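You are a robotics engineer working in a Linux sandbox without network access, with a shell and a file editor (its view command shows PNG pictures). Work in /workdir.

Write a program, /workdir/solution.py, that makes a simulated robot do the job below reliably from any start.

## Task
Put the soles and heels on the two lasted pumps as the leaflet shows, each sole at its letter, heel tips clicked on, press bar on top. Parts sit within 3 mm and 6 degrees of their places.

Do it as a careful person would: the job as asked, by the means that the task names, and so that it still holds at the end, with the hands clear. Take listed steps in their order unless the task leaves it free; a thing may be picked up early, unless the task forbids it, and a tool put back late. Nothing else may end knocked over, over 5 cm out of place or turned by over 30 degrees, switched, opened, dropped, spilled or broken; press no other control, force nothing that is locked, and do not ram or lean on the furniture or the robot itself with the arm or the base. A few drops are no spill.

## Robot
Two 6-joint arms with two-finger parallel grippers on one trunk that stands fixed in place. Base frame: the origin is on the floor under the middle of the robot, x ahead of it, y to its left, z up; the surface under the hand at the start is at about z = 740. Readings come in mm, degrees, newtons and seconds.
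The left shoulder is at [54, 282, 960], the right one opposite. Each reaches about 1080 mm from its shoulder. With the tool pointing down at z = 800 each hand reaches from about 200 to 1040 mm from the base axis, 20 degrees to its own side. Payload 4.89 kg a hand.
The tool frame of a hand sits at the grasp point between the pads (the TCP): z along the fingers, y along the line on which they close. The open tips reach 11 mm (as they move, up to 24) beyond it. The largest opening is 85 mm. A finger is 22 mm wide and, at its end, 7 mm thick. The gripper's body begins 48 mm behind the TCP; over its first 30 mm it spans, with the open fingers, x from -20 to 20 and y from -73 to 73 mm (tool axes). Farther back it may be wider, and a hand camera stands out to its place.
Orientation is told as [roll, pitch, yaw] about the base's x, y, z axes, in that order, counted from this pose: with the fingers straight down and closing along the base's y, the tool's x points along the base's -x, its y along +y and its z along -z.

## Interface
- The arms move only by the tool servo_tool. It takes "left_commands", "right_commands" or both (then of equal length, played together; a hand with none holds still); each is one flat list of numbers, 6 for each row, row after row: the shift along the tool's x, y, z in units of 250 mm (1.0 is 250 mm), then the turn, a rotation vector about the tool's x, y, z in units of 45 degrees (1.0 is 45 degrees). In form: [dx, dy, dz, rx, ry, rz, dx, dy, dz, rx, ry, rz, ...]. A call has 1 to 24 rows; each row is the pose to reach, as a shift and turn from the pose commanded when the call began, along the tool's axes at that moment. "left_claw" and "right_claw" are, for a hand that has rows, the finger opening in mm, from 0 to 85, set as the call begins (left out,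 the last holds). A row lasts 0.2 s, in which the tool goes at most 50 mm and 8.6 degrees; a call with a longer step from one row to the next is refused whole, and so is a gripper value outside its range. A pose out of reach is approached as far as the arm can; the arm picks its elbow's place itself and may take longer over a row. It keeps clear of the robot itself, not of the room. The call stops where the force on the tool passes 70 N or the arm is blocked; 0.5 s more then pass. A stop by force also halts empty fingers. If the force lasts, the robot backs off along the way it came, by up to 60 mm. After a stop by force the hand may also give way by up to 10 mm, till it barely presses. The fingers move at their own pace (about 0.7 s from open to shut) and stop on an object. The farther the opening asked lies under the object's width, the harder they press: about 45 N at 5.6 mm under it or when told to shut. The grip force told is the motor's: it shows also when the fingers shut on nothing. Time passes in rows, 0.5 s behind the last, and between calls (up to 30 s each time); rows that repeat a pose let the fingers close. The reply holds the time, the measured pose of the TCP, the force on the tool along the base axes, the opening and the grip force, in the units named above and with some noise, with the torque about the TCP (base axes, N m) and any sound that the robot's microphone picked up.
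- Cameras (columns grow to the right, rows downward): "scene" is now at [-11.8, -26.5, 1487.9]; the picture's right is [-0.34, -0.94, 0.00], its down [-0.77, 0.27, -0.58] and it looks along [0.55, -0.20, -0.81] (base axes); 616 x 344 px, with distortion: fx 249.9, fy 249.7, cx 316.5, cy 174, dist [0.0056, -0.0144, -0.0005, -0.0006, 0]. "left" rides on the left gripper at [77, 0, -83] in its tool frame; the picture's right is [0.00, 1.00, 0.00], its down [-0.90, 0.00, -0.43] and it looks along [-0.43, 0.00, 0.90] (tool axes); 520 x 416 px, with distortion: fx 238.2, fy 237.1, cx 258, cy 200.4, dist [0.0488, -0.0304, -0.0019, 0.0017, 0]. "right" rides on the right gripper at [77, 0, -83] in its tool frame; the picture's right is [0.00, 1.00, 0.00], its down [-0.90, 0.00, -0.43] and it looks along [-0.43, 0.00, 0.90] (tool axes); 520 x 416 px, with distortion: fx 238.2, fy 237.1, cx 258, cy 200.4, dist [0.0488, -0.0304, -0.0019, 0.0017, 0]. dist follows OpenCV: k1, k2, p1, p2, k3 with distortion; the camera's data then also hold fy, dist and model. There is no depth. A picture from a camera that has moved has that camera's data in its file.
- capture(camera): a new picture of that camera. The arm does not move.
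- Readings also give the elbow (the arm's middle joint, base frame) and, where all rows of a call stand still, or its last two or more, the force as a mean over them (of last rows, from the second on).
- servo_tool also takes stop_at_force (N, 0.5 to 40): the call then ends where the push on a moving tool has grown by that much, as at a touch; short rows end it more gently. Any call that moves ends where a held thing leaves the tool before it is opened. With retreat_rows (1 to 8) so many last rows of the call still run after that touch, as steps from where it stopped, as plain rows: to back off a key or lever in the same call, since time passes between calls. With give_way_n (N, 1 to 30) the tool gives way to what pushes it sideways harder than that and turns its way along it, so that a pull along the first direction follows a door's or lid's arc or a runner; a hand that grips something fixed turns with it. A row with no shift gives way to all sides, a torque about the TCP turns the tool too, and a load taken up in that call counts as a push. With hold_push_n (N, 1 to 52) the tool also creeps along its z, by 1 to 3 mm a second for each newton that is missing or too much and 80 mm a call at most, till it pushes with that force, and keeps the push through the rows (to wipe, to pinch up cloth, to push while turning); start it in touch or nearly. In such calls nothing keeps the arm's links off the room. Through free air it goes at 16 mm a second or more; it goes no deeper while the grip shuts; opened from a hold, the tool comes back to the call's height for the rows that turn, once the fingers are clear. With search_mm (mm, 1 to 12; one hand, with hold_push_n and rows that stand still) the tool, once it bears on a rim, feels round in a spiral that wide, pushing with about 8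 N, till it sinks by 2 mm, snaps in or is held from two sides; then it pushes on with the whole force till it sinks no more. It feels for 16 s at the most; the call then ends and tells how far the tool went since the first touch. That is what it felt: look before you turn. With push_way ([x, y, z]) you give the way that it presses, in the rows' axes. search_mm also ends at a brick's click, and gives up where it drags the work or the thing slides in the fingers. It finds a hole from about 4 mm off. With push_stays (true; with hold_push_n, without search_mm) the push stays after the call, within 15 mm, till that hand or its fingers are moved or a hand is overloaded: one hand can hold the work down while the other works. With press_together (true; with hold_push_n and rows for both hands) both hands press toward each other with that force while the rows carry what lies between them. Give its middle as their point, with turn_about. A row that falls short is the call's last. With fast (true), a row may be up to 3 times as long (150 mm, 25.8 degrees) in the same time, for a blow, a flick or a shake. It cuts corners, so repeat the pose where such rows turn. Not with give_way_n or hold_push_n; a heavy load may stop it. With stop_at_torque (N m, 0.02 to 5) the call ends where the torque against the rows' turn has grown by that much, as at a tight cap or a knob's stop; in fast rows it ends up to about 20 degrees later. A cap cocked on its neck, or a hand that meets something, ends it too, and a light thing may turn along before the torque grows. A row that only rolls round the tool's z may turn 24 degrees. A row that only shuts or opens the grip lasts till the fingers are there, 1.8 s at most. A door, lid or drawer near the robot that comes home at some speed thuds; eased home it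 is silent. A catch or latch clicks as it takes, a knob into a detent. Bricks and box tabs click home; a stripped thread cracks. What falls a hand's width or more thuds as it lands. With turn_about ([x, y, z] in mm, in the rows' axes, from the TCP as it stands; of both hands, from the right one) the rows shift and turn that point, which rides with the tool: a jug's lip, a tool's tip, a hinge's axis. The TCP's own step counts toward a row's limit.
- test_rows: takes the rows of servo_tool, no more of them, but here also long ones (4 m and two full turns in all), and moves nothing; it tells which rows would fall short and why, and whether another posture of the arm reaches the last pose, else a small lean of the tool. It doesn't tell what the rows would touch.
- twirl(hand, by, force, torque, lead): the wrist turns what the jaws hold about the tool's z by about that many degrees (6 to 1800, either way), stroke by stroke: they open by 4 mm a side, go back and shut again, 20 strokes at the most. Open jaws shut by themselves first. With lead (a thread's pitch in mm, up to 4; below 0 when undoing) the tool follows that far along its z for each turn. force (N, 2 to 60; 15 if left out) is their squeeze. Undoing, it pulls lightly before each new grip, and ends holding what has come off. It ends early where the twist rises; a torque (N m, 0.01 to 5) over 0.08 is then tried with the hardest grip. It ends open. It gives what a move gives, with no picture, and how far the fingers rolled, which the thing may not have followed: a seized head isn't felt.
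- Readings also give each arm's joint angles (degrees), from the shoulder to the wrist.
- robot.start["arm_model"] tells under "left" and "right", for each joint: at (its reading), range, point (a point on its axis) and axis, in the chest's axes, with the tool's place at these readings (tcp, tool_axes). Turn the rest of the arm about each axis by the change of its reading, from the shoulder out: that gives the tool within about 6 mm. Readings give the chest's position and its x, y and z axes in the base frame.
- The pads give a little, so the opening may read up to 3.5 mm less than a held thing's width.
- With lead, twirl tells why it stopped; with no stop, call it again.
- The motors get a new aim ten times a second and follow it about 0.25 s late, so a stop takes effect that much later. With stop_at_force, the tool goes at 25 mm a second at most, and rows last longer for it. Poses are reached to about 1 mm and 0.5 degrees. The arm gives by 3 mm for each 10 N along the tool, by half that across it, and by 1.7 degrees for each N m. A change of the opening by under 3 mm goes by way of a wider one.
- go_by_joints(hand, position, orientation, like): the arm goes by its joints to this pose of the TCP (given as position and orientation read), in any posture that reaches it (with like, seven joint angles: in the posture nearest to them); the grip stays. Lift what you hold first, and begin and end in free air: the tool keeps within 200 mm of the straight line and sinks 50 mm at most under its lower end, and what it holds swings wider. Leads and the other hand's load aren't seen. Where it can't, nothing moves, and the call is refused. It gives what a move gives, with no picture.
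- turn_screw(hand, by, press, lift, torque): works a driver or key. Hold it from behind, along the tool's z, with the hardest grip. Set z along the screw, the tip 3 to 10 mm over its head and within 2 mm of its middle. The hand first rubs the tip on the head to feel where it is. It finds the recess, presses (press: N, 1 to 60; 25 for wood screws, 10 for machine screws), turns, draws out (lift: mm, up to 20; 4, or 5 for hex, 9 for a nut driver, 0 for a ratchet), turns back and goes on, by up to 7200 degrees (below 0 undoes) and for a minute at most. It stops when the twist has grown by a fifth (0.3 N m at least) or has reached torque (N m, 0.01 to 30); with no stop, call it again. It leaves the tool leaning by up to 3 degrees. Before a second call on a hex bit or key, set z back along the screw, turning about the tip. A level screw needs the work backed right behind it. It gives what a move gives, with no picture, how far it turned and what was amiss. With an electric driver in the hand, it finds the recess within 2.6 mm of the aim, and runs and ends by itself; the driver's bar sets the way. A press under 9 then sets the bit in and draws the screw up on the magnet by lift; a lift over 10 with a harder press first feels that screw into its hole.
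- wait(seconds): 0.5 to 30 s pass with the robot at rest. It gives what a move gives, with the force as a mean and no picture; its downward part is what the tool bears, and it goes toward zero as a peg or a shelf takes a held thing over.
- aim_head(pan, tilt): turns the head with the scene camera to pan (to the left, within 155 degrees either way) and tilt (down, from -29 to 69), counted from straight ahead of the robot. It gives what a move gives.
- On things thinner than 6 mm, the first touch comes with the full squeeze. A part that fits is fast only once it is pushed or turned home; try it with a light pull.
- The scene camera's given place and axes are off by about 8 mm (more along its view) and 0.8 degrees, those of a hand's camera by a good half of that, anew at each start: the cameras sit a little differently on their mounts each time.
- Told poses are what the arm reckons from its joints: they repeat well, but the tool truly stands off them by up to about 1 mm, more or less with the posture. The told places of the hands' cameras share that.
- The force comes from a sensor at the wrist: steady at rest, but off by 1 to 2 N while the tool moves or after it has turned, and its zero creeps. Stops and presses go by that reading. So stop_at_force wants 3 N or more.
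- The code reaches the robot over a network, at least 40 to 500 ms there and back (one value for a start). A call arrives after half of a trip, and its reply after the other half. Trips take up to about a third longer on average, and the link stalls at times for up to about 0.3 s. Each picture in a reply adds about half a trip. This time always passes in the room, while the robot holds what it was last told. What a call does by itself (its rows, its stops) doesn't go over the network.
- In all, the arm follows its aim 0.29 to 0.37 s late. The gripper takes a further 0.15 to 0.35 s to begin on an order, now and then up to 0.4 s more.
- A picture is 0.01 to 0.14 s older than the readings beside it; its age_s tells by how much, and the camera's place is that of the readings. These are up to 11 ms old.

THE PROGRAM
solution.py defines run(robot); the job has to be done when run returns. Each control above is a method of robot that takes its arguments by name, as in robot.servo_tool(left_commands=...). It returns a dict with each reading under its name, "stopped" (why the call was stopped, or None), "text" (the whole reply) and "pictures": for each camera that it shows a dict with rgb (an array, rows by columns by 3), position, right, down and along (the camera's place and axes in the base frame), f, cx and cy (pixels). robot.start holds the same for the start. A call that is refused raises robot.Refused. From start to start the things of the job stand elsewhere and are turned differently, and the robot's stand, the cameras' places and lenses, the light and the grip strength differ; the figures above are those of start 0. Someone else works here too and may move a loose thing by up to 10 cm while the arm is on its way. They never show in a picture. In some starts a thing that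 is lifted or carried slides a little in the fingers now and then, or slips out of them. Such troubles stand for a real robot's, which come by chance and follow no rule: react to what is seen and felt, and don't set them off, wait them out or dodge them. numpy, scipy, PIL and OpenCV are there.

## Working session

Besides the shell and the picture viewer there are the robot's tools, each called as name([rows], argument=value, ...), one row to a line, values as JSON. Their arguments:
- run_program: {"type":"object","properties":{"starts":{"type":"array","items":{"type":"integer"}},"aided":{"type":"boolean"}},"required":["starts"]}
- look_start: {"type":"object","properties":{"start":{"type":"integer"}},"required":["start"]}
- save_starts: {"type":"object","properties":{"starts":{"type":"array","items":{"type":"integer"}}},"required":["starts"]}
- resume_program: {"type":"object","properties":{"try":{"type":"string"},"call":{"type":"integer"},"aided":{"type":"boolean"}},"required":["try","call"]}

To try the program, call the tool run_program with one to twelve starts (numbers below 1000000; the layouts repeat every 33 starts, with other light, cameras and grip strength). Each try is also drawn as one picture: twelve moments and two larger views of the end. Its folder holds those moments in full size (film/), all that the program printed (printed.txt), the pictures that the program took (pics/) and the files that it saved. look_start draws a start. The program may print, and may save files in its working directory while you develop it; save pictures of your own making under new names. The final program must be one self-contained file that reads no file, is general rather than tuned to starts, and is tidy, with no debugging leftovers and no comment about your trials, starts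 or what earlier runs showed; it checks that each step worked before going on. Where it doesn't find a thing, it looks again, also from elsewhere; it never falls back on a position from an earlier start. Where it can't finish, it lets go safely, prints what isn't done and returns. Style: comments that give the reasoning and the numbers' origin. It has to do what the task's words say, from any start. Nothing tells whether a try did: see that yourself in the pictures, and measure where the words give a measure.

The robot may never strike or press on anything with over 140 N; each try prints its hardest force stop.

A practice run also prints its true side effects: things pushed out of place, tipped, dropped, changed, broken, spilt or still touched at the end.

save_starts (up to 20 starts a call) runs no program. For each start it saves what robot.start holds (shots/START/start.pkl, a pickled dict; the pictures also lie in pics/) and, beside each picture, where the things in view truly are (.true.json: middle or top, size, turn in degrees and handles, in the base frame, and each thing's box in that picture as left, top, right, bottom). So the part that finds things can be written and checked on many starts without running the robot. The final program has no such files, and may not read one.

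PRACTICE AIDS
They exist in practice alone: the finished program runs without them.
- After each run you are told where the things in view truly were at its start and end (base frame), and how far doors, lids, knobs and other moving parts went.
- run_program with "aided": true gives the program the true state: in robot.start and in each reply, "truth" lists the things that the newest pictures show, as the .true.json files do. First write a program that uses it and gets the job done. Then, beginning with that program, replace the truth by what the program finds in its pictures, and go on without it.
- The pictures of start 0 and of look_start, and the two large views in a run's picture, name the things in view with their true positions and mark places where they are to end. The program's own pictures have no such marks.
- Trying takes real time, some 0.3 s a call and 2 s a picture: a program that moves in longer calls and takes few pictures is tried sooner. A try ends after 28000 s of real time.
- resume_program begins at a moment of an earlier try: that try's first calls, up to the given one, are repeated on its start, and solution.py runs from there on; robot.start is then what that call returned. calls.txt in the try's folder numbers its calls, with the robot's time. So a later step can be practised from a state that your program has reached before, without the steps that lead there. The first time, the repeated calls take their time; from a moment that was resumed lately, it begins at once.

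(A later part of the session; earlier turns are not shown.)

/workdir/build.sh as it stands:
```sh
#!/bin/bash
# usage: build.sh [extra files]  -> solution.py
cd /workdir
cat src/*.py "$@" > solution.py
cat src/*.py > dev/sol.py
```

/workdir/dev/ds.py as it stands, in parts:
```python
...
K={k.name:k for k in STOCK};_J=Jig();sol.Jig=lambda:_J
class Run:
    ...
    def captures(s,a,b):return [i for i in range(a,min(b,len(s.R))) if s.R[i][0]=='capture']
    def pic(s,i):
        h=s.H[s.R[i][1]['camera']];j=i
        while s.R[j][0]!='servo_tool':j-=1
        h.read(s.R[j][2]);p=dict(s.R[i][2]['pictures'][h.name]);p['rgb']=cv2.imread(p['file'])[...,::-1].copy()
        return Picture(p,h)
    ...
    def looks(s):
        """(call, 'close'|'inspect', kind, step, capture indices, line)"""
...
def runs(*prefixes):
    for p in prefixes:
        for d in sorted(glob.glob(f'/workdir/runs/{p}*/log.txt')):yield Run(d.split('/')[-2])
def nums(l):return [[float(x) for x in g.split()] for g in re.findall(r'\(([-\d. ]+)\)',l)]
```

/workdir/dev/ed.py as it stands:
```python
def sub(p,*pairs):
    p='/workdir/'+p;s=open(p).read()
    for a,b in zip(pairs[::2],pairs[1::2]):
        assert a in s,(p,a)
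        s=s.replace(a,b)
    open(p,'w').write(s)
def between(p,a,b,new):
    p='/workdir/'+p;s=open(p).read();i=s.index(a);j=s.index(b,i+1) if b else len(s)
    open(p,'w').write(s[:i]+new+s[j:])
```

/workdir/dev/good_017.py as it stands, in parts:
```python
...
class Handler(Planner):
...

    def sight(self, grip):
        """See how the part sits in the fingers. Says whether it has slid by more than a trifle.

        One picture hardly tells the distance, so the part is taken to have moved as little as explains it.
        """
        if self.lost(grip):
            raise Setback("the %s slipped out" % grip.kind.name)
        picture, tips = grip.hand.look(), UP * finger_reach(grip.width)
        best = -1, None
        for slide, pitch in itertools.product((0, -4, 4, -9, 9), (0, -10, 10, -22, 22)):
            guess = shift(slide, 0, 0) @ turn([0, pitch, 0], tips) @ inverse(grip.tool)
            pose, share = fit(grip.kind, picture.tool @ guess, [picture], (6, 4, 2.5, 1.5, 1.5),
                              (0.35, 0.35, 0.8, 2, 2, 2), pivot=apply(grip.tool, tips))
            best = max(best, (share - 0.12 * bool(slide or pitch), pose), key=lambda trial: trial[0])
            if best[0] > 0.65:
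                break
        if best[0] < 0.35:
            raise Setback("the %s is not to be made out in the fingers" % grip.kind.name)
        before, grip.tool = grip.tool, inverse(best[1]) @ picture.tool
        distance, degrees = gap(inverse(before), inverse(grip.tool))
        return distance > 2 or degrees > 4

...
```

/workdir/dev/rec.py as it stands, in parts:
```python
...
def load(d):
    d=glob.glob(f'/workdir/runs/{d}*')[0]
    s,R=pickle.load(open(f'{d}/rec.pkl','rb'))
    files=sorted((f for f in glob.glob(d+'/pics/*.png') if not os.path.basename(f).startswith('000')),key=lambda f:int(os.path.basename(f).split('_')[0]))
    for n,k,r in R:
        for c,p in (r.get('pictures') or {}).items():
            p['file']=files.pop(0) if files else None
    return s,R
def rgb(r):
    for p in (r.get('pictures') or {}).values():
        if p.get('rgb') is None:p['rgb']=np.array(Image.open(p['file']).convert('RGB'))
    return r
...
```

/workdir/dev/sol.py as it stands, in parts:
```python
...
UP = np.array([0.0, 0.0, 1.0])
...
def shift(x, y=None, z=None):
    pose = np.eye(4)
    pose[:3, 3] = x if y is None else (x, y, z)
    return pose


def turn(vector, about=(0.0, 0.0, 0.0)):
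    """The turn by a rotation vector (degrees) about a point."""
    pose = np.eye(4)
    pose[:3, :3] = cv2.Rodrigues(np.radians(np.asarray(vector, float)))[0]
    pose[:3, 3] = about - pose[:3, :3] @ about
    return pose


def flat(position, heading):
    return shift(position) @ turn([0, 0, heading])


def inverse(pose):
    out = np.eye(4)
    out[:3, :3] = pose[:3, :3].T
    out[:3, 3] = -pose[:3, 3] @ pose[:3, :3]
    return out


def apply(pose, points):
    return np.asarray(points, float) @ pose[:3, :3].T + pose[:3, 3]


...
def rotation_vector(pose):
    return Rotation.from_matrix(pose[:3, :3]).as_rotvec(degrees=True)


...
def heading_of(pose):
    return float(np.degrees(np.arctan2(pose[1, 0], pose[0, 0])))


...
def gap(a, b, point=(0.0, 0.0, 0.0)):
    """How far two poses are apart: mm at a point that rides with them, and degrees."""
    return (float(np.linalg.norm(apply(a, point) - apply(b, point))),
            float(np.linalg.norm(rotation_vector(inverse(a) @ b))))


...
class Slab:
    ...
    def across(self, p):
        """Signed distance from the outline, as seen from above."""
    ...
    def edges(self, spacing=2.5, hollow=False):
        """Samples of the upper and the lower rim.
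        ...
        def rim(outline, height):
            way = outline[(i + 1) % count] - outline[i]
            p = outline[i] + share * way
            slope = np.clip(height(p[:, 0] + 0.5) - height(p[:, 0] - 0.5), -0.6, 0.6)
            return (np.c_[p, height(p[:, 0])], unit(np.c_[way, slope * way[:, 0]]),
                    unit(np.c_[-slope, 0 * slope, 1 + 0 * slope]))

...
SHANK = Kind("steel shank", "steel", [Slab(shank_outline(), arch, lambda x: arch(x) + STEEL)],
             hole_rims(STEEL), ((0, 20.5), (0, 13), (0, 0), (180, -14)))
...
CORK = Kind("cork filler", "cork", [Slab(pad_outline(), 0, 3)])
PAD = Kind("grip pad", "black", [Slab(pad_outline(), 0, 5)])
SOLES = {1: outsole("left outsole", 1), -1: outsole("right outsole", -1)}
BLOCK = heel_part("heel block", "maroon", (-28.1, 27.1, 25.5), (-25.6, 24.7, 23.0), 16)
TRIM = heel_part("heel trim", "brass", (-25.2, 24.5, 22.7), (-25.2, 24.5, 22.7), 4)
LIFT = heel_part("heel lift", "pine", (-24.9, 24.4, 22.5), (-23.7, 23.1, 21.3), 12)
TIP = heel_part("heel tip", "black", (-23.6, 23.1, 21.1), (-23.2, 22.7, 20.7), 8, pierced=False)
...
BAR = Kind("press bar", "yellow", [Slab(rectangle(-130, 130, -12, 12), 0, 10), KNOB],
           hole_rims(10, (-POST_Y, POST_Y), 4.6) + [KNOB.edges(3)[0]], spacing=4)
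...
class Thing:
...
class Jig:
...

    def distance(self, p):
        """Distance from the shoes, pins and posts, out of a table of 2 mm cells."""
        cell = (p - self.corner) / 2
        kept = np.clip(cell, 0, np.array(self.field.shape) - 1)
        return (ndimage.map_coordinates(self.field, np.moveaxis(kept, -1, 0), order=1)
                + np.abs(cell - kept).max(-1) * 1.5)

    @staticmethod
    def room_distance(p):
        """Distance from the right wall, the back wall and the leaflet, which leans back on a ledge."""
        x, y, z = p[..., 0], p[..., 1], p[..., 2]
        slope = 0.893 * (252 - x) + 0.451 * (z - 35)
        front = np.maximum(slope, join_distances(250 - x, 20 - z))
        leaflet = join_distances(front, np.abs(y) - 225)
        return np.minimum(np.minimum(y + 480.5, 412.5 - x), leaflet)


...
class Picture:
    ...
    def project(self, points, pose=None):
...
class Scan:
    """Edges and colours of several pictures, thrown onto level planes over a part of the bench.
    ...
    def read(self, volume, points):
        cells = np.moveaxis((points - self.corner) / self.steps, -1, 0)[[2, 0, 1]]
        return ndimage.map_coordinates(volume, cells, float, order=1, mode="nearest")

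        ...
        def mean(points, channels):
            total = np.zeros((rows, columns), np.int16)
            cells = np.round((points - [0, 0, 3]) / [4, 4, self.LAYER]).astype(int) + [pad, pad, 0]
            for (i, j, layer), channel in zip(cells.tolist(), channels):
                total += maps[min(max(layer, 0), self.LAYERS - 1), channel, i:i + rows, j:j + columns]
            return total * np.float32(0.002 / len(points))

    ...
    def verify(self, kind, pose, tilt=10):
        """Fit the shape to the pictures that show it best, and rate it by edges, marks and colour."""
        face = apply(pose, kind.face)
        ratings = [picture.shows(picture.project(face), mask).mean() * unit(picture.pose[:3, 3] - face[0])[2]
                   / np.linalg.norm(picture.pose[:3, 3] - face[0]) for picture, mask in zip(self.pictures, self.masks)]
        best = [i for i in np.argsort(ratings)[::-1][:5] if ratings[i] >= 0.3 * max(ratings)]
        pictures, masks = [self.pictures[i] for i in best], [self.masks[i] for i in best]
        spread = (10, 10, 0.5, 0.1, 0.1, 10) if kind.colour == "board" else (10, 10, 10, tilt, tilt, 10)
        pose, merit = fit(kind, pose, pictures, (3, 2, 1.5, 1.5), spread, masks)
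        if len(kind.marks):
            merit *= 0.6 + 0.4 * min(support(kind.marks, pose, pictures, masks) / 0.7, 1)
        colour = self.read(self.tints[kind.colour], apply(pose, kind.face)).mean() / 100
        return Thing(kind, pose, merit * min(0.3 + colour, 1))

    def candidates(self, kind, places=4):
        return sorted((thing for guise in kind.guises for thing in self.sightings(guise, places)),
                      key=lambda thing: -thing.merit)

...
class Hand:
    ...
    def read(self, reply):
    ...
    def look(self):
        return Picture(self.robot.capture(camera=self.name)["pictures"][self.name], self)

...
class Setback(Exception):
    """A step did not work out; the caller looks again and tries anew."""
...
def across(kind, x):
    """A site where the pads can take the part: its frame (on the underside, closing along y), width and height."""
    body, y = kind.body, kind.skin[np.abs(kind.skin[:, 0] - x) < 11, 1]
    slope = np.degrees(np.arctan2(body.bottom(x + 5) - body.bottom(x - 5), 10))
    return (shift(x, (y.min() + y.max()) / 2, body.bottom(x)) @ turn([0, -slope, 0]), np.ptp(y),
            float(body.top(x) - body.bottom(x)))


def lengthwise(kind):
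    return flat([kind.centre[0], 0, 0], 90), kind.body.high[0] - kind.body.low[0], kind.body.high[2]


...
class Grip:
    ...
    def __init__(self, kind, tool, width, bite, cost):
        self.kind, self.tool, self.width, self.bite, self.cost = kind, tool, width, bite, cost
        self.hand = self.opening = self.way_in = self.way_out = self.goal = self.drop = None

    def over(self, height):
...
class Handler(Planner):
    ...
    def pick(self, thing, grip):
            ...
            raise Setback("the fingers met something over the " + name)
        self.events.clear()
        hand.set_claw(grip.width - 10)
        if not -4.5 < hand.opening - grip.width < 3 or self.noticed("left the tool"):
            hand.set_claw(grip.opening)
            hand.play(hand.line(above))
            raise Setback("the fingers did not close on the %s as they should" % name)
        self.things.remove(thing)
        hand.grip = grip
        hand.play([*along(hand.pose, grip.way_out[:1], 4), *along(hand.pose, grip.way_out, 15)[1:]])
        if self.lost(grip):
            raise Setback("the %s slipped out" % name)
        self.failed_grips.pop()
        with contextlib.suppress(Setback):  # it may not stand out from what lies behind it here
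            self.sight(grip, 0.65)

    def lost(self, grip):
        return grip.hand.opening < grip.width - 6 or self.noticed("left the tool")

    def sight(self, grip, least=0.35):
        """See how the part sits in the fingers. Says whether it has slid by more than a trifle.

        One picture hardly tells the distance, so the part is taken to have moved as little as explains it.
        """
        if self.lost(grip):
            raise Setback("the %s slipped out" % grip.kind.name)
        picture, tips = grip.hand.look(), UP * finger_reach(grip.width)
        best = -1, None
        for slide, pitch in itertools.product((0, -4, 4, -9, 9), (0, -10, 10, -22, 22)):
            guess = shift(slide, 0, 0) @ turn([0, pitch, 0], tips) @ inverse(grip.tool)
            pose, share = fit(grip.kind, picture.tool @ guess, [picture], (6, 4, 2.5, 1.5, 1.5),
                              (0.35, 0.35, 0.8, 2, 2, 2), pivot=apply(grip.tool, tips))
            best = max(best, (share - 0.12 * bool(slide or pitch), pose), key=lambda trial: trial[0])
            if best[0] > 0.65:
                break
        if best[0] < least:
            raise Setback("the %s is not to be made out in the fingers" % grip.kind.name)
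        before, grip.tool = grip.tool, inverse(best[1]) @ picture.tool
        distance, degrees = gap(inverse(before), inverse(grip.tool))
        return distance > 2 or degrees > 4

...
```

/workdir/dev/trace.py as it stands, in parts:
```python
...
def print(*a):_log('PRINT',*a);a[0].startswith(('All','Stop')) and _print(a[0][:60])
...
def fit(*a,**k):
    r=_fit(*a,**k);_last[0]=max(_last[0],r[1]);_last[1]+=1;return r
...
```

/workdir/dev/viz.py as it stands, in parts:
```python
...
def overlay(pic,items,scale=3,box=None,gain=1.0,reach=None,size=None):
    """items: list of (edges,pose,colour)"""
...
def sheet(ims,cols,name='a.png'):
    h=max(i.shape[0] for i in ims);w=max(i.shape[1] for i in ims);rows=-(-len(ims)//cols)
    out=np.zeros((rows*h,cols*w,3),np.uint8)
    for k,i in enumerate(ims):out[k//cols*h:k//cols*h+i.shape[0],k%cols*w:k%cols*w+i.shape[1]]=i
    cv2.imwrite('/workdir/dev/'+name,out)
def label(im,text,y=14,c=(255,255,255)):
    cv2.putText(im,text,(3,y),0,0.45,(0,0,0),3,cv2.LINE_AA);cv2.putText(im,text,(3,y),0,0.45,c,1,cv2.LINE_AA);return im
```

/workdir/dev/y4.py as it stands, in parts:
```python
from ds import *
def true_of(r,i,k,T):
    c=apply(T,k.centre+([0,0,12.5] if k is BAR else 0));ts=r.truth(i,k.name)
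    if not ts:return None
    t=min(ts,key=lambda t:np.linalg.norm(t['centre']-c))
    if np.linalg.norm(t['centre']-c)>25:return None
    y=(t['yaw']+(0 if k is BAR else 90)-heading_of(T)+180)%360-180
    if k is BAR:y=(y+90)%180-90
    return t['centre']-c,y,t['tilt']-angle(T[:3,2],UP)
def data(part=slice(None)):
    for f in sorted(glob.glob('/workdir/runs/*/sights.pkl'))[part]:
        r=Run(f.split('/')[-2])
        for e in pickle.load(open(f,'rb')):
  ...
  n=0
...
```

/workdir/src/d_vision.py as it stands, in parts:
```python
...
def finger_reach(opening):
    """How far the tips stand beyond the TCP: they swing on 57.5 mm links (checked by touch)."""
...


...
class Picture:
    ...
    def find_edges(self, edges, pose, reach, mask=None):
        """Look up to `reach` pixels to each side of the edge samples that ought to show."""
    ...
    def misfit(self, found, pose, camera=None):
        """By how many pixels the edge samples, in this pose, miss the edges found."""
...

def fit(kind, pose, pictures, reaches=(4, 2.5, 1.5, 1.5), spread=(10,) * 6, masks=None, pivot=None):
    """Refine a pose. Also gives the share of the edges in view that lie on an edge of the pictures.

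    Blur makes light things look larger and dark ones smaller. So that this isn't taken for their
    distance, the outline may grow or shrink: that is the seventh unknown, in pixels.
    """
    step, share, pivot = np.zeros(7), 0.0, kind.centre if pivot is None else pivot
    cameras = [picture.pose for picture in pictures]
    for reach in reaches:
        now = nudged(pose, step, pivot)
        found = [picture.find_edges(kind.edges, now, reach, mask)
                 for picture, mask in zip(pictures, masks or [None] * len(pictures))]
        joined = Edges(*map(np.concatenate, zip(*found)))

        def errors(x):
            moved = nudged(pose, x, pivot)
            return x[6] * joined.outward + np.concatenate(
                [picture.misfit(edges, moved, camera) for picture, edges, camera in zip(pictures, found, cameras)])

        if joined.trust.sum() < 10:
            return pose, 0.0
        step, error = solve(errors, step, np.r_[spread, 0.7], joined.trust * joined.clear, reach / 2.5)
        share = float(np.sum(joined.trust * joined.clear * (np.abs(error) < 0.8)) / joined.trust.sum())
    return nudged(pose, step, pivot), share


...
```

```bash
cd /workdir; python3 - <<'E'
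import sys;sys.path.insert(0,'dev')
from ed import *
sub('src/d_vision.py','masks=None, pivot=None):','masks=None, pivot=None, start=(0,) * 6):',
'step, share, pivot = np.zeros(7), 0.0,','step, share, pivot = np.r_[start, 0.0], 0.0,')
E
./build.sh dev/trace.py; cat > dev/y5.py <<'E'
from y4 import *
def score(k,T,p):
    f=p.find_edges(k.edges,T,1.5);on=f.clear*(np.abs(p.misfit(f,T))<1.2);cr=f.outward==0
    return (f.trust*on).sum()/max((f.trust*np.where(cr,0.25+0.75*on,1)).sum(),1)
out=[]
V=[((8,5,2.5,1.5,1.5),(0.35,0.35,2,2,2,2)),((8,5,2.5,1.5,1.5),(0.25,0.25,1,1,1,2)),((8,6,4,3,2),(0.25,0.25,1,1,1,2)),((8,6,4,3,2),(0.15,0.15,1,0.7,0.7,2))]
for r,e,k,P in data(slice(int(sys.argv[1]),None,2)):
    if 'drop None' in e['line']:continue
    tips=UP*finger_reach(e['width'])
    for j,(i,p) in enumerate(P):
        T0=p.tool@inverse(e['tool']);H=[]
        if not true_of(r,i,k,T0):continue
        for (re_,sp),(sink,yaw) in itertools.product(V,[(0,0),(4,0),(-3,0),(0,4),(0,-4),(8,0)]):
            T,sh=fit(k,T0,[p],re_,sp,pivot=apply(e['tool'],tips),start=(0,0,-sink,0,0,yaw))
            t=true_of(r,i,k,T) or (np.full(3,25),0,0)
            M=shift(-tips)@inverse(p.tool)@T@e['tool']@shift(tips)
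            H.append(np.r_[sh,score(k,T,p),t[0],t[1:],M[:3,3],rotation_vector(M)])
        out.append((r.d,i+1,j,k.name,np.array(H).reshape(len(V),6,-1)))
pickle.dump(out,open(f'/tmp/h{sys.argv[1]}.pkl','wb'))
E
(OMP_NUM_THREADS=1 timeout 570 python3 dev/y5.py 0 &  OMP_NUM_THREADS=1 timeout 570 python3 dev/y5.py 1; wait); cat > dev/y6.py <<'E'
import pickle,numpy as np,sys
np.set_printoptions(precision=2,suppress=True,linewidth=170)
D=sum((pickle.load(open(f'/tmp/h{i}.pkl','rb')) for i in(0,1)),[]);D=[d for d in D if abs(d[4][0,0,5])<100];print(len(D))
def bad(h):return np.hypot(h[...,2],h[...,3])>1.9 or abs(h[4])>2.5 or abs(h[5])>2.5 or abs(h[6])>6
for v in range(len(D[0][4])):
  for name,pen in(('first',[0]+[9]*5),('near',[0]+[.03]*5),('near.08',[0]+[.08]*5)):
    C=np.array([d[4][v,np.argmax(d[4][v,:,1]-pen)] for d in D]);B=np.array([bad(h) for h in C]);S=C[:,1]
    print(v,name,B.sum(),'rms',np.sqrt((C[~B,2:7]**2).mean(0)),'good',np.percentile(S[~B],[0,1,5,50]),'bad',np.sort(S[B])[::-1][:8])
v=int(sys.argv[1]);pen=[0]+[.03]*5
for d in D:
    k=np.argmax(d[4][v,:,1]-pen);h=d[4][v,k]
    if bad(h) or h[1]<0.6:print(d[0][-3:],*d[1:4],k,h[:2],h[2:7].round(1),h[7:].round(1))
E
python3 dev/y6.py 2
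```

```text
1176
0 first 21 rms [0.5  0.5  0.7  0.53 0.8 ] good [0.31 0.67 0.76 0.93] bad [0.98 0.94 0.91 0.81 0.79 0.74 0.74 0.72]
0 near 19 rms [0.5  0.5  0.7  0.53 0.8 ] good [0.45 0.71 0.76 0.93] bad [0.98 0.94 0.91 0.81 0.79 0.77 0.74 0.72]
0 near.08 19 rms [0.5  0.5  0.7  0.53 0.8 ] good [0.45 0.71 0.76 0.93] bad [0.98 0.94 0.91 0.81 0.79 0.74 0.74 0.72]
1 first 33 rms [0.51 0.52 0.72 0.63 0.86] good [0.25 0.51 0.7  0.92] bad [0.98 0.84 0.78 0.77 0.74 0.74 0.74 0.74]
1 near 34 rms [0.51 0.52 0.72 0.63 0.86] good [0.3  0.54 0.72 0.92] bad [0.98 0.84 0.78 0.77 0.74 0.74 0.74 0.74]
1 near.08 34 rms [0.51 0.52 0.71 0.62 0.86] good [0.3  0.54 0.71 0.92] bad [0.98 0.84 0.78 0.77 0.74 0.74 0.74 0.74]
2 first 28 rms [0.5  0.51 0.7  0.64 0.82] good [0.1  0.55 0.74 0.93] bad [0.98 0.91 0.9  0.9  0.9  0.9  0.82 0.8 ]
2 near 28 rms [0.5  0.51 0.69 0.64 0.81] good [0.1  0.64 0.74 0.93] bad [0.98 0.91 0.9  0.9  0.9  0.9  0.82 0.8 ]
2 near.08 28 rms [0.5  0.51 0.69 0.64 0.81] good [0.1  0.64 0.74 0.93] bad [0.98 0.91 0.9  0.9  0.9  0.9  0.82 0.8 ]
3 first 43 rms [0.52 0.54 0.71 0.69 0.86] good [0.07 0.46 0.66 0.92] bad [0.98 0.95 0.9  0.89 0.89 0.87 0.84 0.83]
3 near 48 rms [0.52 0.54 0.7  0.69 0.86] good [0.09 0.47 0.68 0.92] bad [0.98 0.95 0.9  0.89 0.89 0.87 0.84 0.83]
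3 near.08 46 rms [0.52 0.54 0.7  0.69 0.86] good [0.09 0.47 0.67 0.92] bad [0.98 0.95 0.9  0.89 0.89 0.87 0.84 0.83]
t40 481 1 heel tip 0 [0.74 0.9 ] [-0.5 -0.6  1.   2.5 -2.8] [-0.  -0.1 -0.2 -1.1 -0.4  2.2]
t40 483 2 heel tip 0 [0.75 0.9 ] [-0.5 -0.4  0.9  2.5 -4.2] [-0.  -0.2 -0.2 -1.2 -0.4  2.2]
t47 265 0 left outsole 4 [0.62 0.66] [-1.6  0.1 -2.   3.4 -0.3] [-0.6 -0.  -1.2  0.2  0.3  3.4]
t47 673 4 press bar 2 [0.64 0.63] [-0.6  1.  -2.7  0.3  2.3] [ 0.  -0.1 -0.1 -0.4  4.3  0.3]
t47 675 5 press bar 5 [0.62 0.61] [-0.8  1.9 -3.6  0.1 -0.4] [-0.  -0.1 -0.6 -0.3  3.9  0.3]
t47 678 6 press bar 0 [0.5  0.57] [-0.4  2.5 -2.9  0.7 -2.9] [ 0.  -0.3  0.4 -0.7  2.   1. ]
t47 685 7 press bar 5 [0.64 0.59] [-0.2  1.3 -3.4  0.  -1. ] [-0.  -0.1 -0.6 -0.2  4.1  0.3]
t47 688 8 press bar 4 [0.56 0.65] [-0.4  2.6 -1.8  1.3 -5.3] [ 0.1 -0.1  1.2 -0.1 -0.2  1.5]
124 69 2 steel shank 0 [0.72 0.8 ] [ 1.1  0.  -3.5 -0.1  4.6] [-0.   0.2 -0.   0.3  0.2  0.1]
124 72 3 steel shank 0 [0.71 0.82] [ 1.3  0.4 -3.9 -0.   3.6] [-0.1  0.2 -0.6  0.4  0.4  0.2]
124 627 1 heel lift 0 [0.85 0.59] [ 0.4  0.  -3.3 -0.5  0.8] [-0.8 -0.   1.2 -0.3  0.2  0.5]
124 629 2 heel lift 0 [0.91 0.62] [-0.3  0.2 -3.2  0.  -0.3] [-0.8  0.   1.2 -0.2  0.2  0.6]
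124 632 3 heel lift 0 [0.91 0.64] [-0.1  0.3 -4.  -0.  -0.2] [-0.7  0.   1.2 -0.3  0.2  0.6]
t53 255 0 grip pad 0 [0.52 0.14] [-1.3  0.7 -1.   0.8  0.2] [-0.1  0.1 -1.7 -0.4  0.5  1.3]
t53 257 1 grip pad 0 [0.74 0.1 ] [-0.7  1.1 -0.9  1.  -1.9] [-0.1  0.2 -1.5 -0.5  0.5  1.5]
103 308 0 grip pad 0 [0.49 0.57] [-0.4 -0.1  1.   1.5  2.2] [-0.2  0.1 -1.9 -0.2  0.4  1.9]
103 311 1 grip pad 0 [0.65 0.77] [-0.4 -0.1  1.6  2.5  4.4] [-0.2  0.1 -2.3 -0.5 -0.1  2.2]
103 657 0 heel tip 0 [0.31 0.48] [ -0.6  -0.3   1.   -0.2 -10.9] [-0.  -0.1  0.2 -0.2 -0.1 -0.5]
103 660 1 heel tip 0 [0.3  0.49] [ -0.3  -0.9   1.2  -0.5 -11.2] [-0.  -0.1  0.2 -0.2 -0.1 -0.6]
103 662 2 heel tip 0 [0.29 0.47] [  0.   -0.7   1.6   0.3 -10.9] [ 0.  -0.1  0.3 -0.2 -0.1 -0.4]
114 177 0 cork filler 0 [0.97 0.98] [ 0.8 -1.8  0.9 -0.9  0.5] [ 0.  -0.   0.3  0.5  0.1 -1.1]
114 512 0 heel tip 0 [0.56 0.63] [ 1.4  0.3  0.7 -0.3 -8.6] [-0.1  0.1  1.2  0.6 -0.3 -1.4]
114 515 1 heel tip 0 [0.58 0.66] [ 1.2  0.3  0.8  0.3 -8.3] [-0.1  0.1  1.2  0.6 -0.2 -1.4]
114 517 2 heel tip 0 [0.56 0.69] [ 1.6  0.4  0.9  0.4 -8.8] [-0.1  0.2  1.4  0.7 -0.3 -1.3]
125 291 0 left outsole 4 [0.42 0.5 ] [ 2.2 -0.6 -0.5  1.1  0.4] [-0.5  0.2 -0.8  0.6  0.   5.1]
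125 294 1 left outsole 4 [0.44 0.54] [ 1.9  1.9 -0.7  0.8 -0. ] [-0.6  0.2 -0.9  0.5  0.1  5. ]
125 408 0 grip pad 0 [0.85 0.9 ] [ 0.8 -0.4  1.  -3.3  2.7] [-0.2  0.1 -2.3  1.3  0.2 -3.8]
125 411 1 grip pad 0 [0.78 0.91] [ 0.1 -0.7  1.  -3.9  1.6] [-0.2  0.1 -2.3  1.2  0.2 -3.3]
125 413 2 grip pad 0 [0.67 0.8 ] [ 0.  -0.7  0.6 -4.1  1. ] [-0.2  0.1 -2.3  1.2  0.2 -3.5]
130 362 0 right outsole 0 [0.81 0.9 ] [-1.3  0.9 -0.9  4.   0.3] [-0.8  0.3 -1.2 -0.8 -0.  -0.5]
130 394 0 grip pad 0 [0.46 0.44] [-0.5 -0.2  1.1 -1.1  3.3] [ 0.1 -0.  -0.9  0.5 -0.2 -1.1]
130 397 1 grip pad 0 [0.46 0.55] [ 0.  -0.4  1.4 -2.1  6. ] [ 0.1 -0.1 -0.6  0.7 -0.1 -1.6]
130 399 2 grip pad 0 [0.49 0.54] [-0.3  0.4  1.3 -1.1  1.5] [ 0.1 -0.1 -0.7  0.7 -0.1 -1.5]
130 401 3 grip pad 0 [0.42 0.47] [-0.6  1.4  1.  -0.3  1.6] [ 0.  -0.  -0.4  0.5 -0.1 -1.1]
130 403 4 grip pad 0 [0.36 0.41] [-0.2  1.7  1.  -0.6  1.5] [ 0.  -0.  -0.4  0.4 -0.1 -0.8]
130 408 5 grip pad 0 [0.36 0.44] [-0.5  0.6  1.1 -1.2 -4.5] [ 0.1 -0.  -1.6  0.3 -0.4 -0.4]
```

```bash
cd /workdir; python3 - <<'E'
import sys;sys.path.insert(0,'dev')
from ed import *
between('dev/y5.py','V=[','for r,e,k,P','V=[((8,5,2.5,1.5,1.5),(0.35,0.35,3,4,4,3)),((8,6,4,3,2,1.5),(0.35,0.35,3,4,4,3)),((12,8,6,4,3,2,1.5),(0.35,0.35,3,3,3,3)),((8,6,4,3,2,1.5),(0.5,0.5,3,3,3,2))]\n')
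sub('dev/y5.py','(sink,yaw) in itertools.product(V,[(0,0),(4,0),(-3,0),(0,4),(0,-4),(8,0)])','(sink,pitch,yaw) in itertools.product(V,[(0,0,0),(5,0,0),(0,10,0),(0,-10,0),(0,0,4),(0,0,-4)])',
'start=(0,0,-sink,0,0,yaw)',"start=(0,0,-sink,*(pitch*e['tool'][:3,1]+yaw*UP))")
E
(OMP_NUM_THREADS=1 timeout 570 python3 dev/y5.py 0 &  OMP_NUM_THREADS=1 timeout 570 python3 dev/y5.py 1; wait); python3 dev/y6.py 1
```

```text
1176
0 first 19 rms [0.51 0.5  0.72 0.53 0.84] good [0.38 0.71 0.76 0.94] bad [0.97 0.96 0.94 0.93 0.92 0.92 0.82 0.81]
0 near 17 rms [0.51 0.5  0.72 0.52 0.81] good [0.65 0.74 0.77 0.94] bad [0.97 0.96 0.94 0.93 0.92 0.92 0.82 0.81]
0 near.08 16 rms [0.51 0.5  0.72 0.52 0.82] good [0.46 0.73 0.77 0.94] bad [0.97 0.96 0.94 0.93 0.92 0.92 0.82 0.81]
1 first 19 rms [0.51 0.5  0.72 0.53 0.84] good [0.37 0.72 0.77 0.94] bad [0.97 0.96 0.94 0.93 0.92 0.92 0.82 0.81]
1 near 18 rms [0.5  0.5  0.71 0.52 0.8 ] good [0.65 0.74 0.77 0.94] bad [0.97 0.96 0.94 0.93 0.92 0.92 0.86 0.82]
1 near.08 18 rms [0.51 0.5  0.72 0.52 0.81] good [0.65 0.74 0.77 0.94] bad [0.97 0.96 0.94 0.93 0.92 0.92 0.82 0.81]
2 first 21 rms [0.5  0.5  0.73 0.54 0.87] good [0.57 0.71 0.76 0.94] bad [0.98 0.94 0.91 0.91 0.89 0.88 0.82 0.81]
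2 near 19 rms [0.5  0.5  0.71 0.54 0.81] good [0.62 0.73 0.76 0.94] bad [0.98 0.94 0.91 0.91 0.89 0.88 0.82 0.81]
2 near.08 19 rms [0.5  0.5  0.72 0.54 0.84] good [0.57 0.73 0.76 0.94] bad [0.98 0.94 0.91 0.91 0.89 0.88 0.82 0.81]
3 first 12 rms [0.5  0.49 0.71 0.44 0.74] good [0.4  0.72 0.77 0.94] bad [0.98 0.95 0.94 0.94 0.92 0.86 0.84 0.83]
3 near 12 rms [0.5  0.49 0.7  0.43 0.7 ] good [0.62 0.74 0.77 0.94] bad [0.98 0.95 0.94 0.94 0.92 0.9  0.89 0.86]
3 near.08 12 rms [0.5  0.49 0.7  0.43 0.7 ] good [0.62 0.73 0.77 0.94] bad [0.98 0.95 0.94 0.94 0.92 0.89 0.86 0.84]
t47 265 0 left outsole 5 [0.72 0.76] [-1.   0.3 -3.   3.1  0.2] [-1.1 -0.1 -2.  -0.  -0.2  3.3]
t53 71 3 steel shank 3 [0.8  0.86] [ 0.   0.3 -2.5  0.1 -0.4] [-0.   0.1 -0.5  0.6 -0.7  0.1]
103 657 0 heel tip 0 [0.8  0.96] [-0.7 -0.   0.8  2.8 -1.7] [-0.  -0.2  0.2 -9.3  0.8  2.5]
103 660 1 heel tip 0 [0.79 0.92] [-0.4 -0.7  1.1  2.8 -2.2] [-0.  -0.2  0.2 -9.2  0.6  2.5]
103 662 2 heel tip 0 [0.83 0.94] [-0.1 -0.4  1.4  3.1 -1.9] [-0.  -0.2  0.2 -9.3  0.6  2.3]
114 177 0 cork filler 0 [0.97 0.97] [ 0.9 -1.8  0.9 -0.3  0.3] [ 0.  -0.   0.4  1.4  0.3 -0.5]
125 291 0 left outsole 5 [0.53 0.59] [ 2.4 -0.5 -3.9  0.5  2.4] [-1.1  0.1 -2.7 -1.7 -2.4  5.1]
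125 294 1 left outsole 5 [0.55 0.63] [ 2.3  2.1 -4.   0.4 -2.2] [-1.2  0.1 -2.8 -1.4 -2.3  5.1]
125 411 1 grip pad 0 [0.86 0.92] [ 0.1 -0.6  0.8 -2.6  3.5] [-0.1  0.1 -2.5  4.1  0.1 -2.1]
125 413 2 grip pad 0 [0.79 0.81] [ 0.1 -0.6  0.4 -2.8  3.9] [-0.1  0.1 -2.4  4.2 -0.  -2.3]
130 362 0 right outsole 0 [0.84 0.93] [-0.9  0.7 -2.1  3.7  1.2] [-1.   0.3 -2.  -1.3 -0.7 -0.5]
130 365 1 right outsole 0 [0.69 0.79] [ 1.   0.5 -3.8  0.4 -0.3] [-1.2  0.2 -2.8 -2.   0.1 -2. ]
130 367 2 right outsole 0 [0.7  0.79] [ 1.1  0.2 -3.2  0.1 -1.9] [-1.2  0.3 -2.9 -1.7  0.1 -2.1]
130 369 3 right outsole 0 [0.68 0.78] [ 1.1  0.4 -3.6  0.  -2.3] [-1.2  0.2 -2.9 -2.1  0.2 -2. ]
130 372 4 right outsole 0 [0.67 0.73] [ 1.1  0.4 -3.5 -0.1 -1.8] [-1.   0.2 -2.5 -1.9  0.6 -2.2]
130 401 3 grip pad 0 [0.75 0.82] [-0.7  0.8  0.3 -3.2  1. ] [ 0.2 -0.1 -1.4  4.3  0.4 -0.9]
130 403 4 grip pad 0 [0.7  0.79] [-0.2  0.5 -0.2 -3.1 -1.5] [ 0.3 -0.  -2.4  3.8  2.8 -0.4]
130 408 5 grip pad 0 [0.71 0.77] [-0.5 -0.2  0.2 -3.6 -4.5] [ 0.4 -0.1 -2.8  3.3 -0.6 -0.3]
```

```bash
cd /workdir; python3 dev/y6.py 3 | tail -n +14; cat > dev/y3.py <<'E'
from ds import *
ims=[]
for d,n in (('021_start130',367),('021_start125',291)):
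    r=Run(d)
    for e in pickle.load(open(f'/workdir/runs/{d}/sights.pkl','rb')):
        if n-1 in e['pics']:
            k=K[e['kind']];print(e['line'])
            p=r.pic(n-1);T=p.tool@inverse(e['tool'])
            F,sh=max((fit(k,T,[p],(8,6,4,3,2,1.5),(0.5,0.5,3,3,3,2),pivot=apply(e['tool'],UP*finger_reach(e['width'])),start=(0,0,0,0,0,y)) for y in(0,4,-4)),key=lambda a:a[1])
            ims.append(label(overlay(p,[(k.edges,F,(0,255,0))],size=(700,1000),box=(140,30,380,390)),f'{d} {sh:.2f}'))
sheet(ims,2)
E
OMP_NUM_THREADS=1 timeout 500 python3 dev/y3.py
```

```text
t47 265 0 left outsole 5 [0.87 0.89] [-0.9 -0.2 -1.6  3.3  0. ] [-1.4 -0.  -0.9 -0.3  0.6  3.3]
124 72 3 steel shank 4 [0.75 0.9 ] [ 0.8  0.2 -2.7 -0.1  2.8] [-0.   0.3 -0.5  0.8  1.7  0.1]
t53 71 3 steel shank 0 [0.83 0.86] [-0.   0.3 -2.5  0.2 -0.3] [-0.   0.2 -0.5  0.6 -0.6  0.2]
103 657 0 heel tip 0 [0.76 0.95] [-0.7  0.   0.9  2.7 -3. ] [-0.1 -0.3  0.3 -8.1  0.6  2.4]
103 660 1 heel tip 0 [0.7  0.94] [-0.4 -0.6  1.2  2.6 -3.6] [-0.1 -0.3  0.3 -7.8  0.4  2.3]
103 662 2 heel tip 0 [0.74 0.94] [-0.1 -0.4  1.5  3.  -3.3] [-0.1 -0.3  0.3 -7.9  0.4  2.2]
114 177 0 cork filler 0 [0.98 0.98] [ 0.9 -1.8  0.9 -0.3  0.4] [ 0.  -0.   0.4  1.3  0.3 -0.4]
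125 413 2 grip pad 0 [0.76 0.79] [ 0.2 -0.6  0.5 -2.5  3.8] [-0.1  0.1 -2.4  4.1 -0.2 -2. ]
130 362 0 right outsole 0 [0.9  0.92] [-1.   0.6 -1.   3.8  0.5] [-1.1  0.4 -1.3 -1.1 -0.1 -0.6]
130 401 3 grip pad 0 [0.75 0.83] [-0.8  0.8  0.3 -2.8  0.9] [ 0.2 -0.2 -1.3  3.7  0.5 -0.9]
130 403 4 grip pad 2 [0.72 0.78] [-0.3  0.6  0.  -2.6 -0.8] [ 0.2 -0.1 -2.1  3.2  2.1 -0.5]
130 408 5 grip pad 0 [0.71 0.76] [-0.6 -0.2  0.2 -3.1 -4.8] [ 0.4 -0.1 -2.8  2.6 -0.2 -0.5]
354  pick r c4.1 tip(61.4 -0.6 10.5) z(0.25 0.00 -0.97) x(-1.0 0.0 -0.3) w44/60 drop 0.0 out(0 0 8)
283  pick r c1.8 tip(61.8 1.2 9.5) z(0.25 0.00 -0.97) x(-1.0 0.0 -0.3) w44/60 drop 0.0 out(0 0 8)
```

View /workdir/dev/a.png

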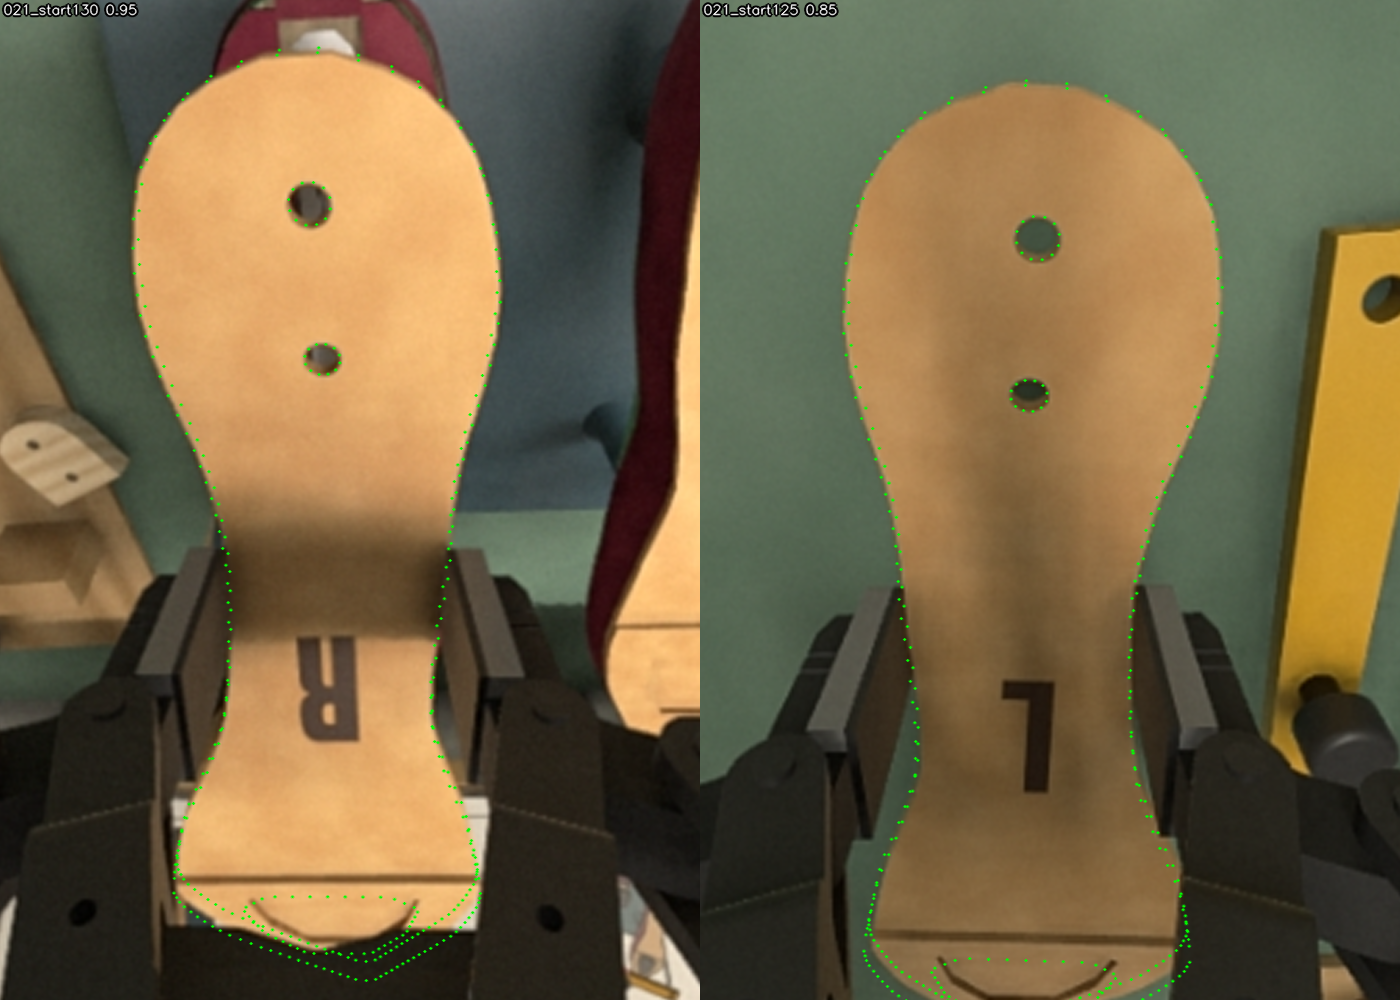

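```bash
cd /workdir; python3 - <<'E'
import sys;sys.path.insert(0,'dev')
from ed import *
between('src/j_handle.py','    def sight(self','    @staticmethod\n    def let_go','''    def sight(self, grip):
        """See how the part sits in the fingers. Says whether it has slid by more than a trifle.

        One picture hardly tells the distance, so the fit is held to the pose in which the part was
        taken, but loosely in height, the way that its weight pulls it.
        """
        if self.lost(grip):
            raise Setback("the %s slipped out" % grip.kind.name)
        picture, tips = grip.hand.look(), apply(grip.taken, UP * finger_reach(grip.width))
        turns = [sign * turned for turned in (10 * grip.taken[:3, 1], 4 * UP) for sign in (1, -1)]
        starts = [np.r_[0, 0, -sunk, 0, 0, 0] for sunk in (0, 5, 10)] + [np.r_[0, 0, 0, turned] for turned in turns]
        pose, share = max((fit(grip.kind, picture.tool @ inverse(grip.taken), [picture], (8, 6, 4, 3, 2, 1.5),
                               (0.5, 0.5, 3, 3, 3, 2), pivot=tips, start=start) for start in starts),
                          key=lambda trial: trial[1])
        if share < 0.42:
            raise Setback("the %s is not to be made out in the fingers" % grip.kind.name)
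        before, grip.tool = grip.tool, inverse(pose) @ picture.tool
        distance, degrees = gap(inverse(before), inverse(grip.tool))
        return distance > 2 or degrees > 4

''')
sub('src/j_handle.py','''        with contextlib.suppress(Setback):  # it may not stand out from what lies behind it here
            self.sight(grip, 0.65)
''','',
'''        hand.grip = grip
''','''        hand.grip, grip.taken = grip, inverse(thing.pose) @ hand.pose
''')
sub('src/i_grip.py','''self.goal = self.drop = None
''','''self.goal = self.drop = self.taken = None
''')
between('src/i_grip.py','    body, y = kind.body, kind.skin','def lengthwise','''    body, sides = kind.body, kind.rim[np.abs(kind.rim[:, 0, 0] - x) < 11, 1]
    ahead, aside, _ = np.sign(sides[:, 0].round(2)) @ sides
    frame = flat([x, 0, body.bottom(x)], np.degrees(np.arctan2(aside, ahead)))
    y = apply(inverse(frame), kind.skin[np.abs(kind.skin[:, 0] - x) < 11])[:, 1]
    slope = np.degrees(np.arctan2(body.bottom(x + 5) - body.bottom(x - 5), 10))
    return (frame @ shift(0, (y.min() + y.max()) / 2, 0) @ turn([0, -slope, 0]), np.ptp(y),
            float(body.top(x) - body.bottom(x)))


''')
sub('src/e_scan.py','''        return Thing(kind, pose, merit * min(0.3 + colour, 1))
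''','''        sunk = self.floor - apply(pose, kind.skin)[:, 2].min()  # a flatter look-alike fits only there
        return Thing(kind, pose, merit * min(0.3 + colour, 1) * np.interp(sunk, (3, 10), (1, 0.7)))
''')
E
./build.sh dev/trace.py; python3 - <<'E'
import sys;sys.path.insert(0,'/workdir/dev')
from sol import *
for k,xs in((SOLES[1],(5,50,66,140)),(SOLES[-1],(5,50,66,140)),(CORK,(24,-10,0)),(SHANK,(-8,10,105)),(BLOCK,(8,)),(BAR,(0,))):
    print(k.name,[(round(heading_of(across(k,x)[0]),1),round(across(k,x)[1],1)) for x in xs])
import pickle
D=sum((pickle.load(open(f'/tmp/h{i}.pkl','rb')) for i in(0,1)),[]);D=[d for d in D if abs(d[4][0,0,5])<100 and d[2]]
C=np.array([d[4][3,np.argmax(d[4][3,:,0])] for d in D]);print(np.percentile(C[:,0],[0,1,5]),np.sqrt((C[:,2:7]**2).mean(0)),np.abs(C[:,2:7]).max(0))
E
cat > dev/y7.py <<'E'
from ds import *
RIV={LIFT:[TRIM],TRIM:[LIFT],PAD:[TIP],TIP:[PAD],SOLES[1]:[SOLES[-1]],SOLES[-1]:[SOLES[1]]}
for r in runs(*sys.argv[1:]):
    o=[]
    for n,what,k,st,C,l in r.looks():
        if what=='close' and k in RIV and len(C)<4:
            P=[r.pic(i) for i in C];c=np.array(nums(l)[0]);s=Scan(r.W,P,c-k.radius-40,c+k.radius+40,RIV[k])
            F=[t for t in s.candidates(RIV[k][0],2) if np.linalg.norm(t.centre-c)<30]
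            if F and F[0].merit>0.5:o.append(f'{k.name}:{l.split()[5][:4]}/{F[0].merit:.2f}z{(F[0].centre-c)[2]:.0f}')
    print(r.d[-3:],*o,flush=True)
E
(OMP_NUM_THREADS=1 timeout 500 python3 dev/y7.py 021 > /tmp/s1 &  OMP_NUM_THREADS=1 timeout 500 python3 dev/y7.py 017 019 020_start{103,105,107,110,114} > /tmp/s2; wait); cat /tmp/s1 /tmp/s2 | sed 's/heel //g; s/ outsole//g'
```

```text
left outsole [(0.0, np.float64(53.9)), (0.8, np.float64(44.9)), (6.7, np.float64(42.8)), (-0.5, np.float64(72.8))]
right outsole [(0.0, np.float64(53.9)), (-0.8, np.float64(45.0)), (-6.7, np.float64(42.8)), (0.5, np.float64(72.8))]
cork filler [(0.0, np.float64(23.0)), (0.0, np.float64(40.0)), (0.0, np.float64(38.6))]
steel shank [(0.0, np.float64(14.0)), (0.0, np.float64(14.0)), (0.0, np.float64(14.0))]
heel block [(0.0, np.float64(51.0))]
press bar [(0.0, np.float64(24.0))]
[0.64109044 0.67100349 0.71234596] [0.50768363 0.48278639 0.70131321 0.47027092 0.77215826] [1.46201744 1.62883556 2.70396819 3.10507099 8.19638898]
117 tip:0.96/0.55z-3
118
121 left:0.89/0.50z-1 lift:0.94/0.52z2
122
123
124 tip:0.93/0.54z0
125
128
129 lift:0.98/0.52z2 tip:0.98/0.52z-6
130 tip:0.86/0.51z-0
t40
t45
t47
t53
t54
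t65 tip:0.95/0.56z7 tip:0.88/0.51z0
t99
103 right:0.92/0.50z-1
105 lift:0.98/0.54z2
107 left:0.85/0.51z-0
110 left:0.87/0.52z0
114 left:0.88/0.52z-0
```

```bash
cd /workdir; sed -i 's/if share < 0.42:/if share < 0.5:/' src/j_handle.py; grep -h " close " runs/0{17,19,20,21}*/log.txt | grep -v None | awk '{print $6,$4,$5}' | sort | head -8 | tr '\n' ';'; echo; grep -h " inspect " runs/0{17,19,20,21}*/log.txt | awk '{print $8}' | sort | head -8 | tr '\n' ' '; cat > dev/y3.py <<'E'
from ds import *
r=Run('021_start118');P=[r.pic(i) for i in r.captures(523,530)];k=TRIM;T=flat([687,155,754],-10);c=T[:3,3]
print([x for x in next(l for l in r.log if 'survey' in l).split('|') if 'trim' in x],len(P))
s=Scan(r.W,P,c-k.radius-40,c+k.radius+40,[k])
print([(round(t.merit,2),t.centre.round()) for t in s.candidates(k,2)+[s.verify(k,T)]],s.read(s.tints['brass'],apply(T,k.face)).mean())
sheet([overlay(p,[(k.edges[::3],T,(0,255,0))],size=(300,300)) for p in P],4)
for p in P:
    px=p.project(c+[0,10,4]).astype(int);q=p.rgb[px[1]-2:px[1]+3,px[0]-2:px[0]+3].mean((0,1));b=np.median(p.hand.greens,0);l=np.log((q+2)/b);print(q.round(),b,round(l[0]-l[1],2),round(l[2]-l[1],2),round(l[1],2))
E
OMP_NUM_THREADS=1 timeout 500 python3 dev/y3.py
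```

```text
0.57(694 cork filler;0.67(767 cork filler;0.71(789 cork filler;0.72(531 heel block;0.72(602 left outsole;0.74(636 steel shank;0.77(468 heel block;0.77(637 steel shank;
0.66 0.66 0.69 0.69 0.69 0.7 0.7 0.7 [' heel trim 0.92(590 -574 755)h-1 t0 ', ' heel trim 0.61(607 302 753)h85 t35'] 3
[(np.float64(0.6), array([688., 154., 757.])), (np.float64(0.37), array([687., 155., 755.])), (np.float64(0.33), array([688., 153., 754.])), (np.float64(0.32), array([688., 154., 755.])), (np.float64(0.3), array([687., 157., 753.])), (np.float64(0.29), array([689., 153., 754.])), (np.float64(0.91), array([689., 154., 755.]))] 76.25090059503172
[128. 103.  47.] [ 84. 103.  90.] 0.41 -0.64 0.02
[41. 42. 40.] [ 84. 103.  90.] 0.18 0.09 -0.85
[114.  93.  42.] [ 84. 103.  90.] 0.4 -0.64 -0.08
```

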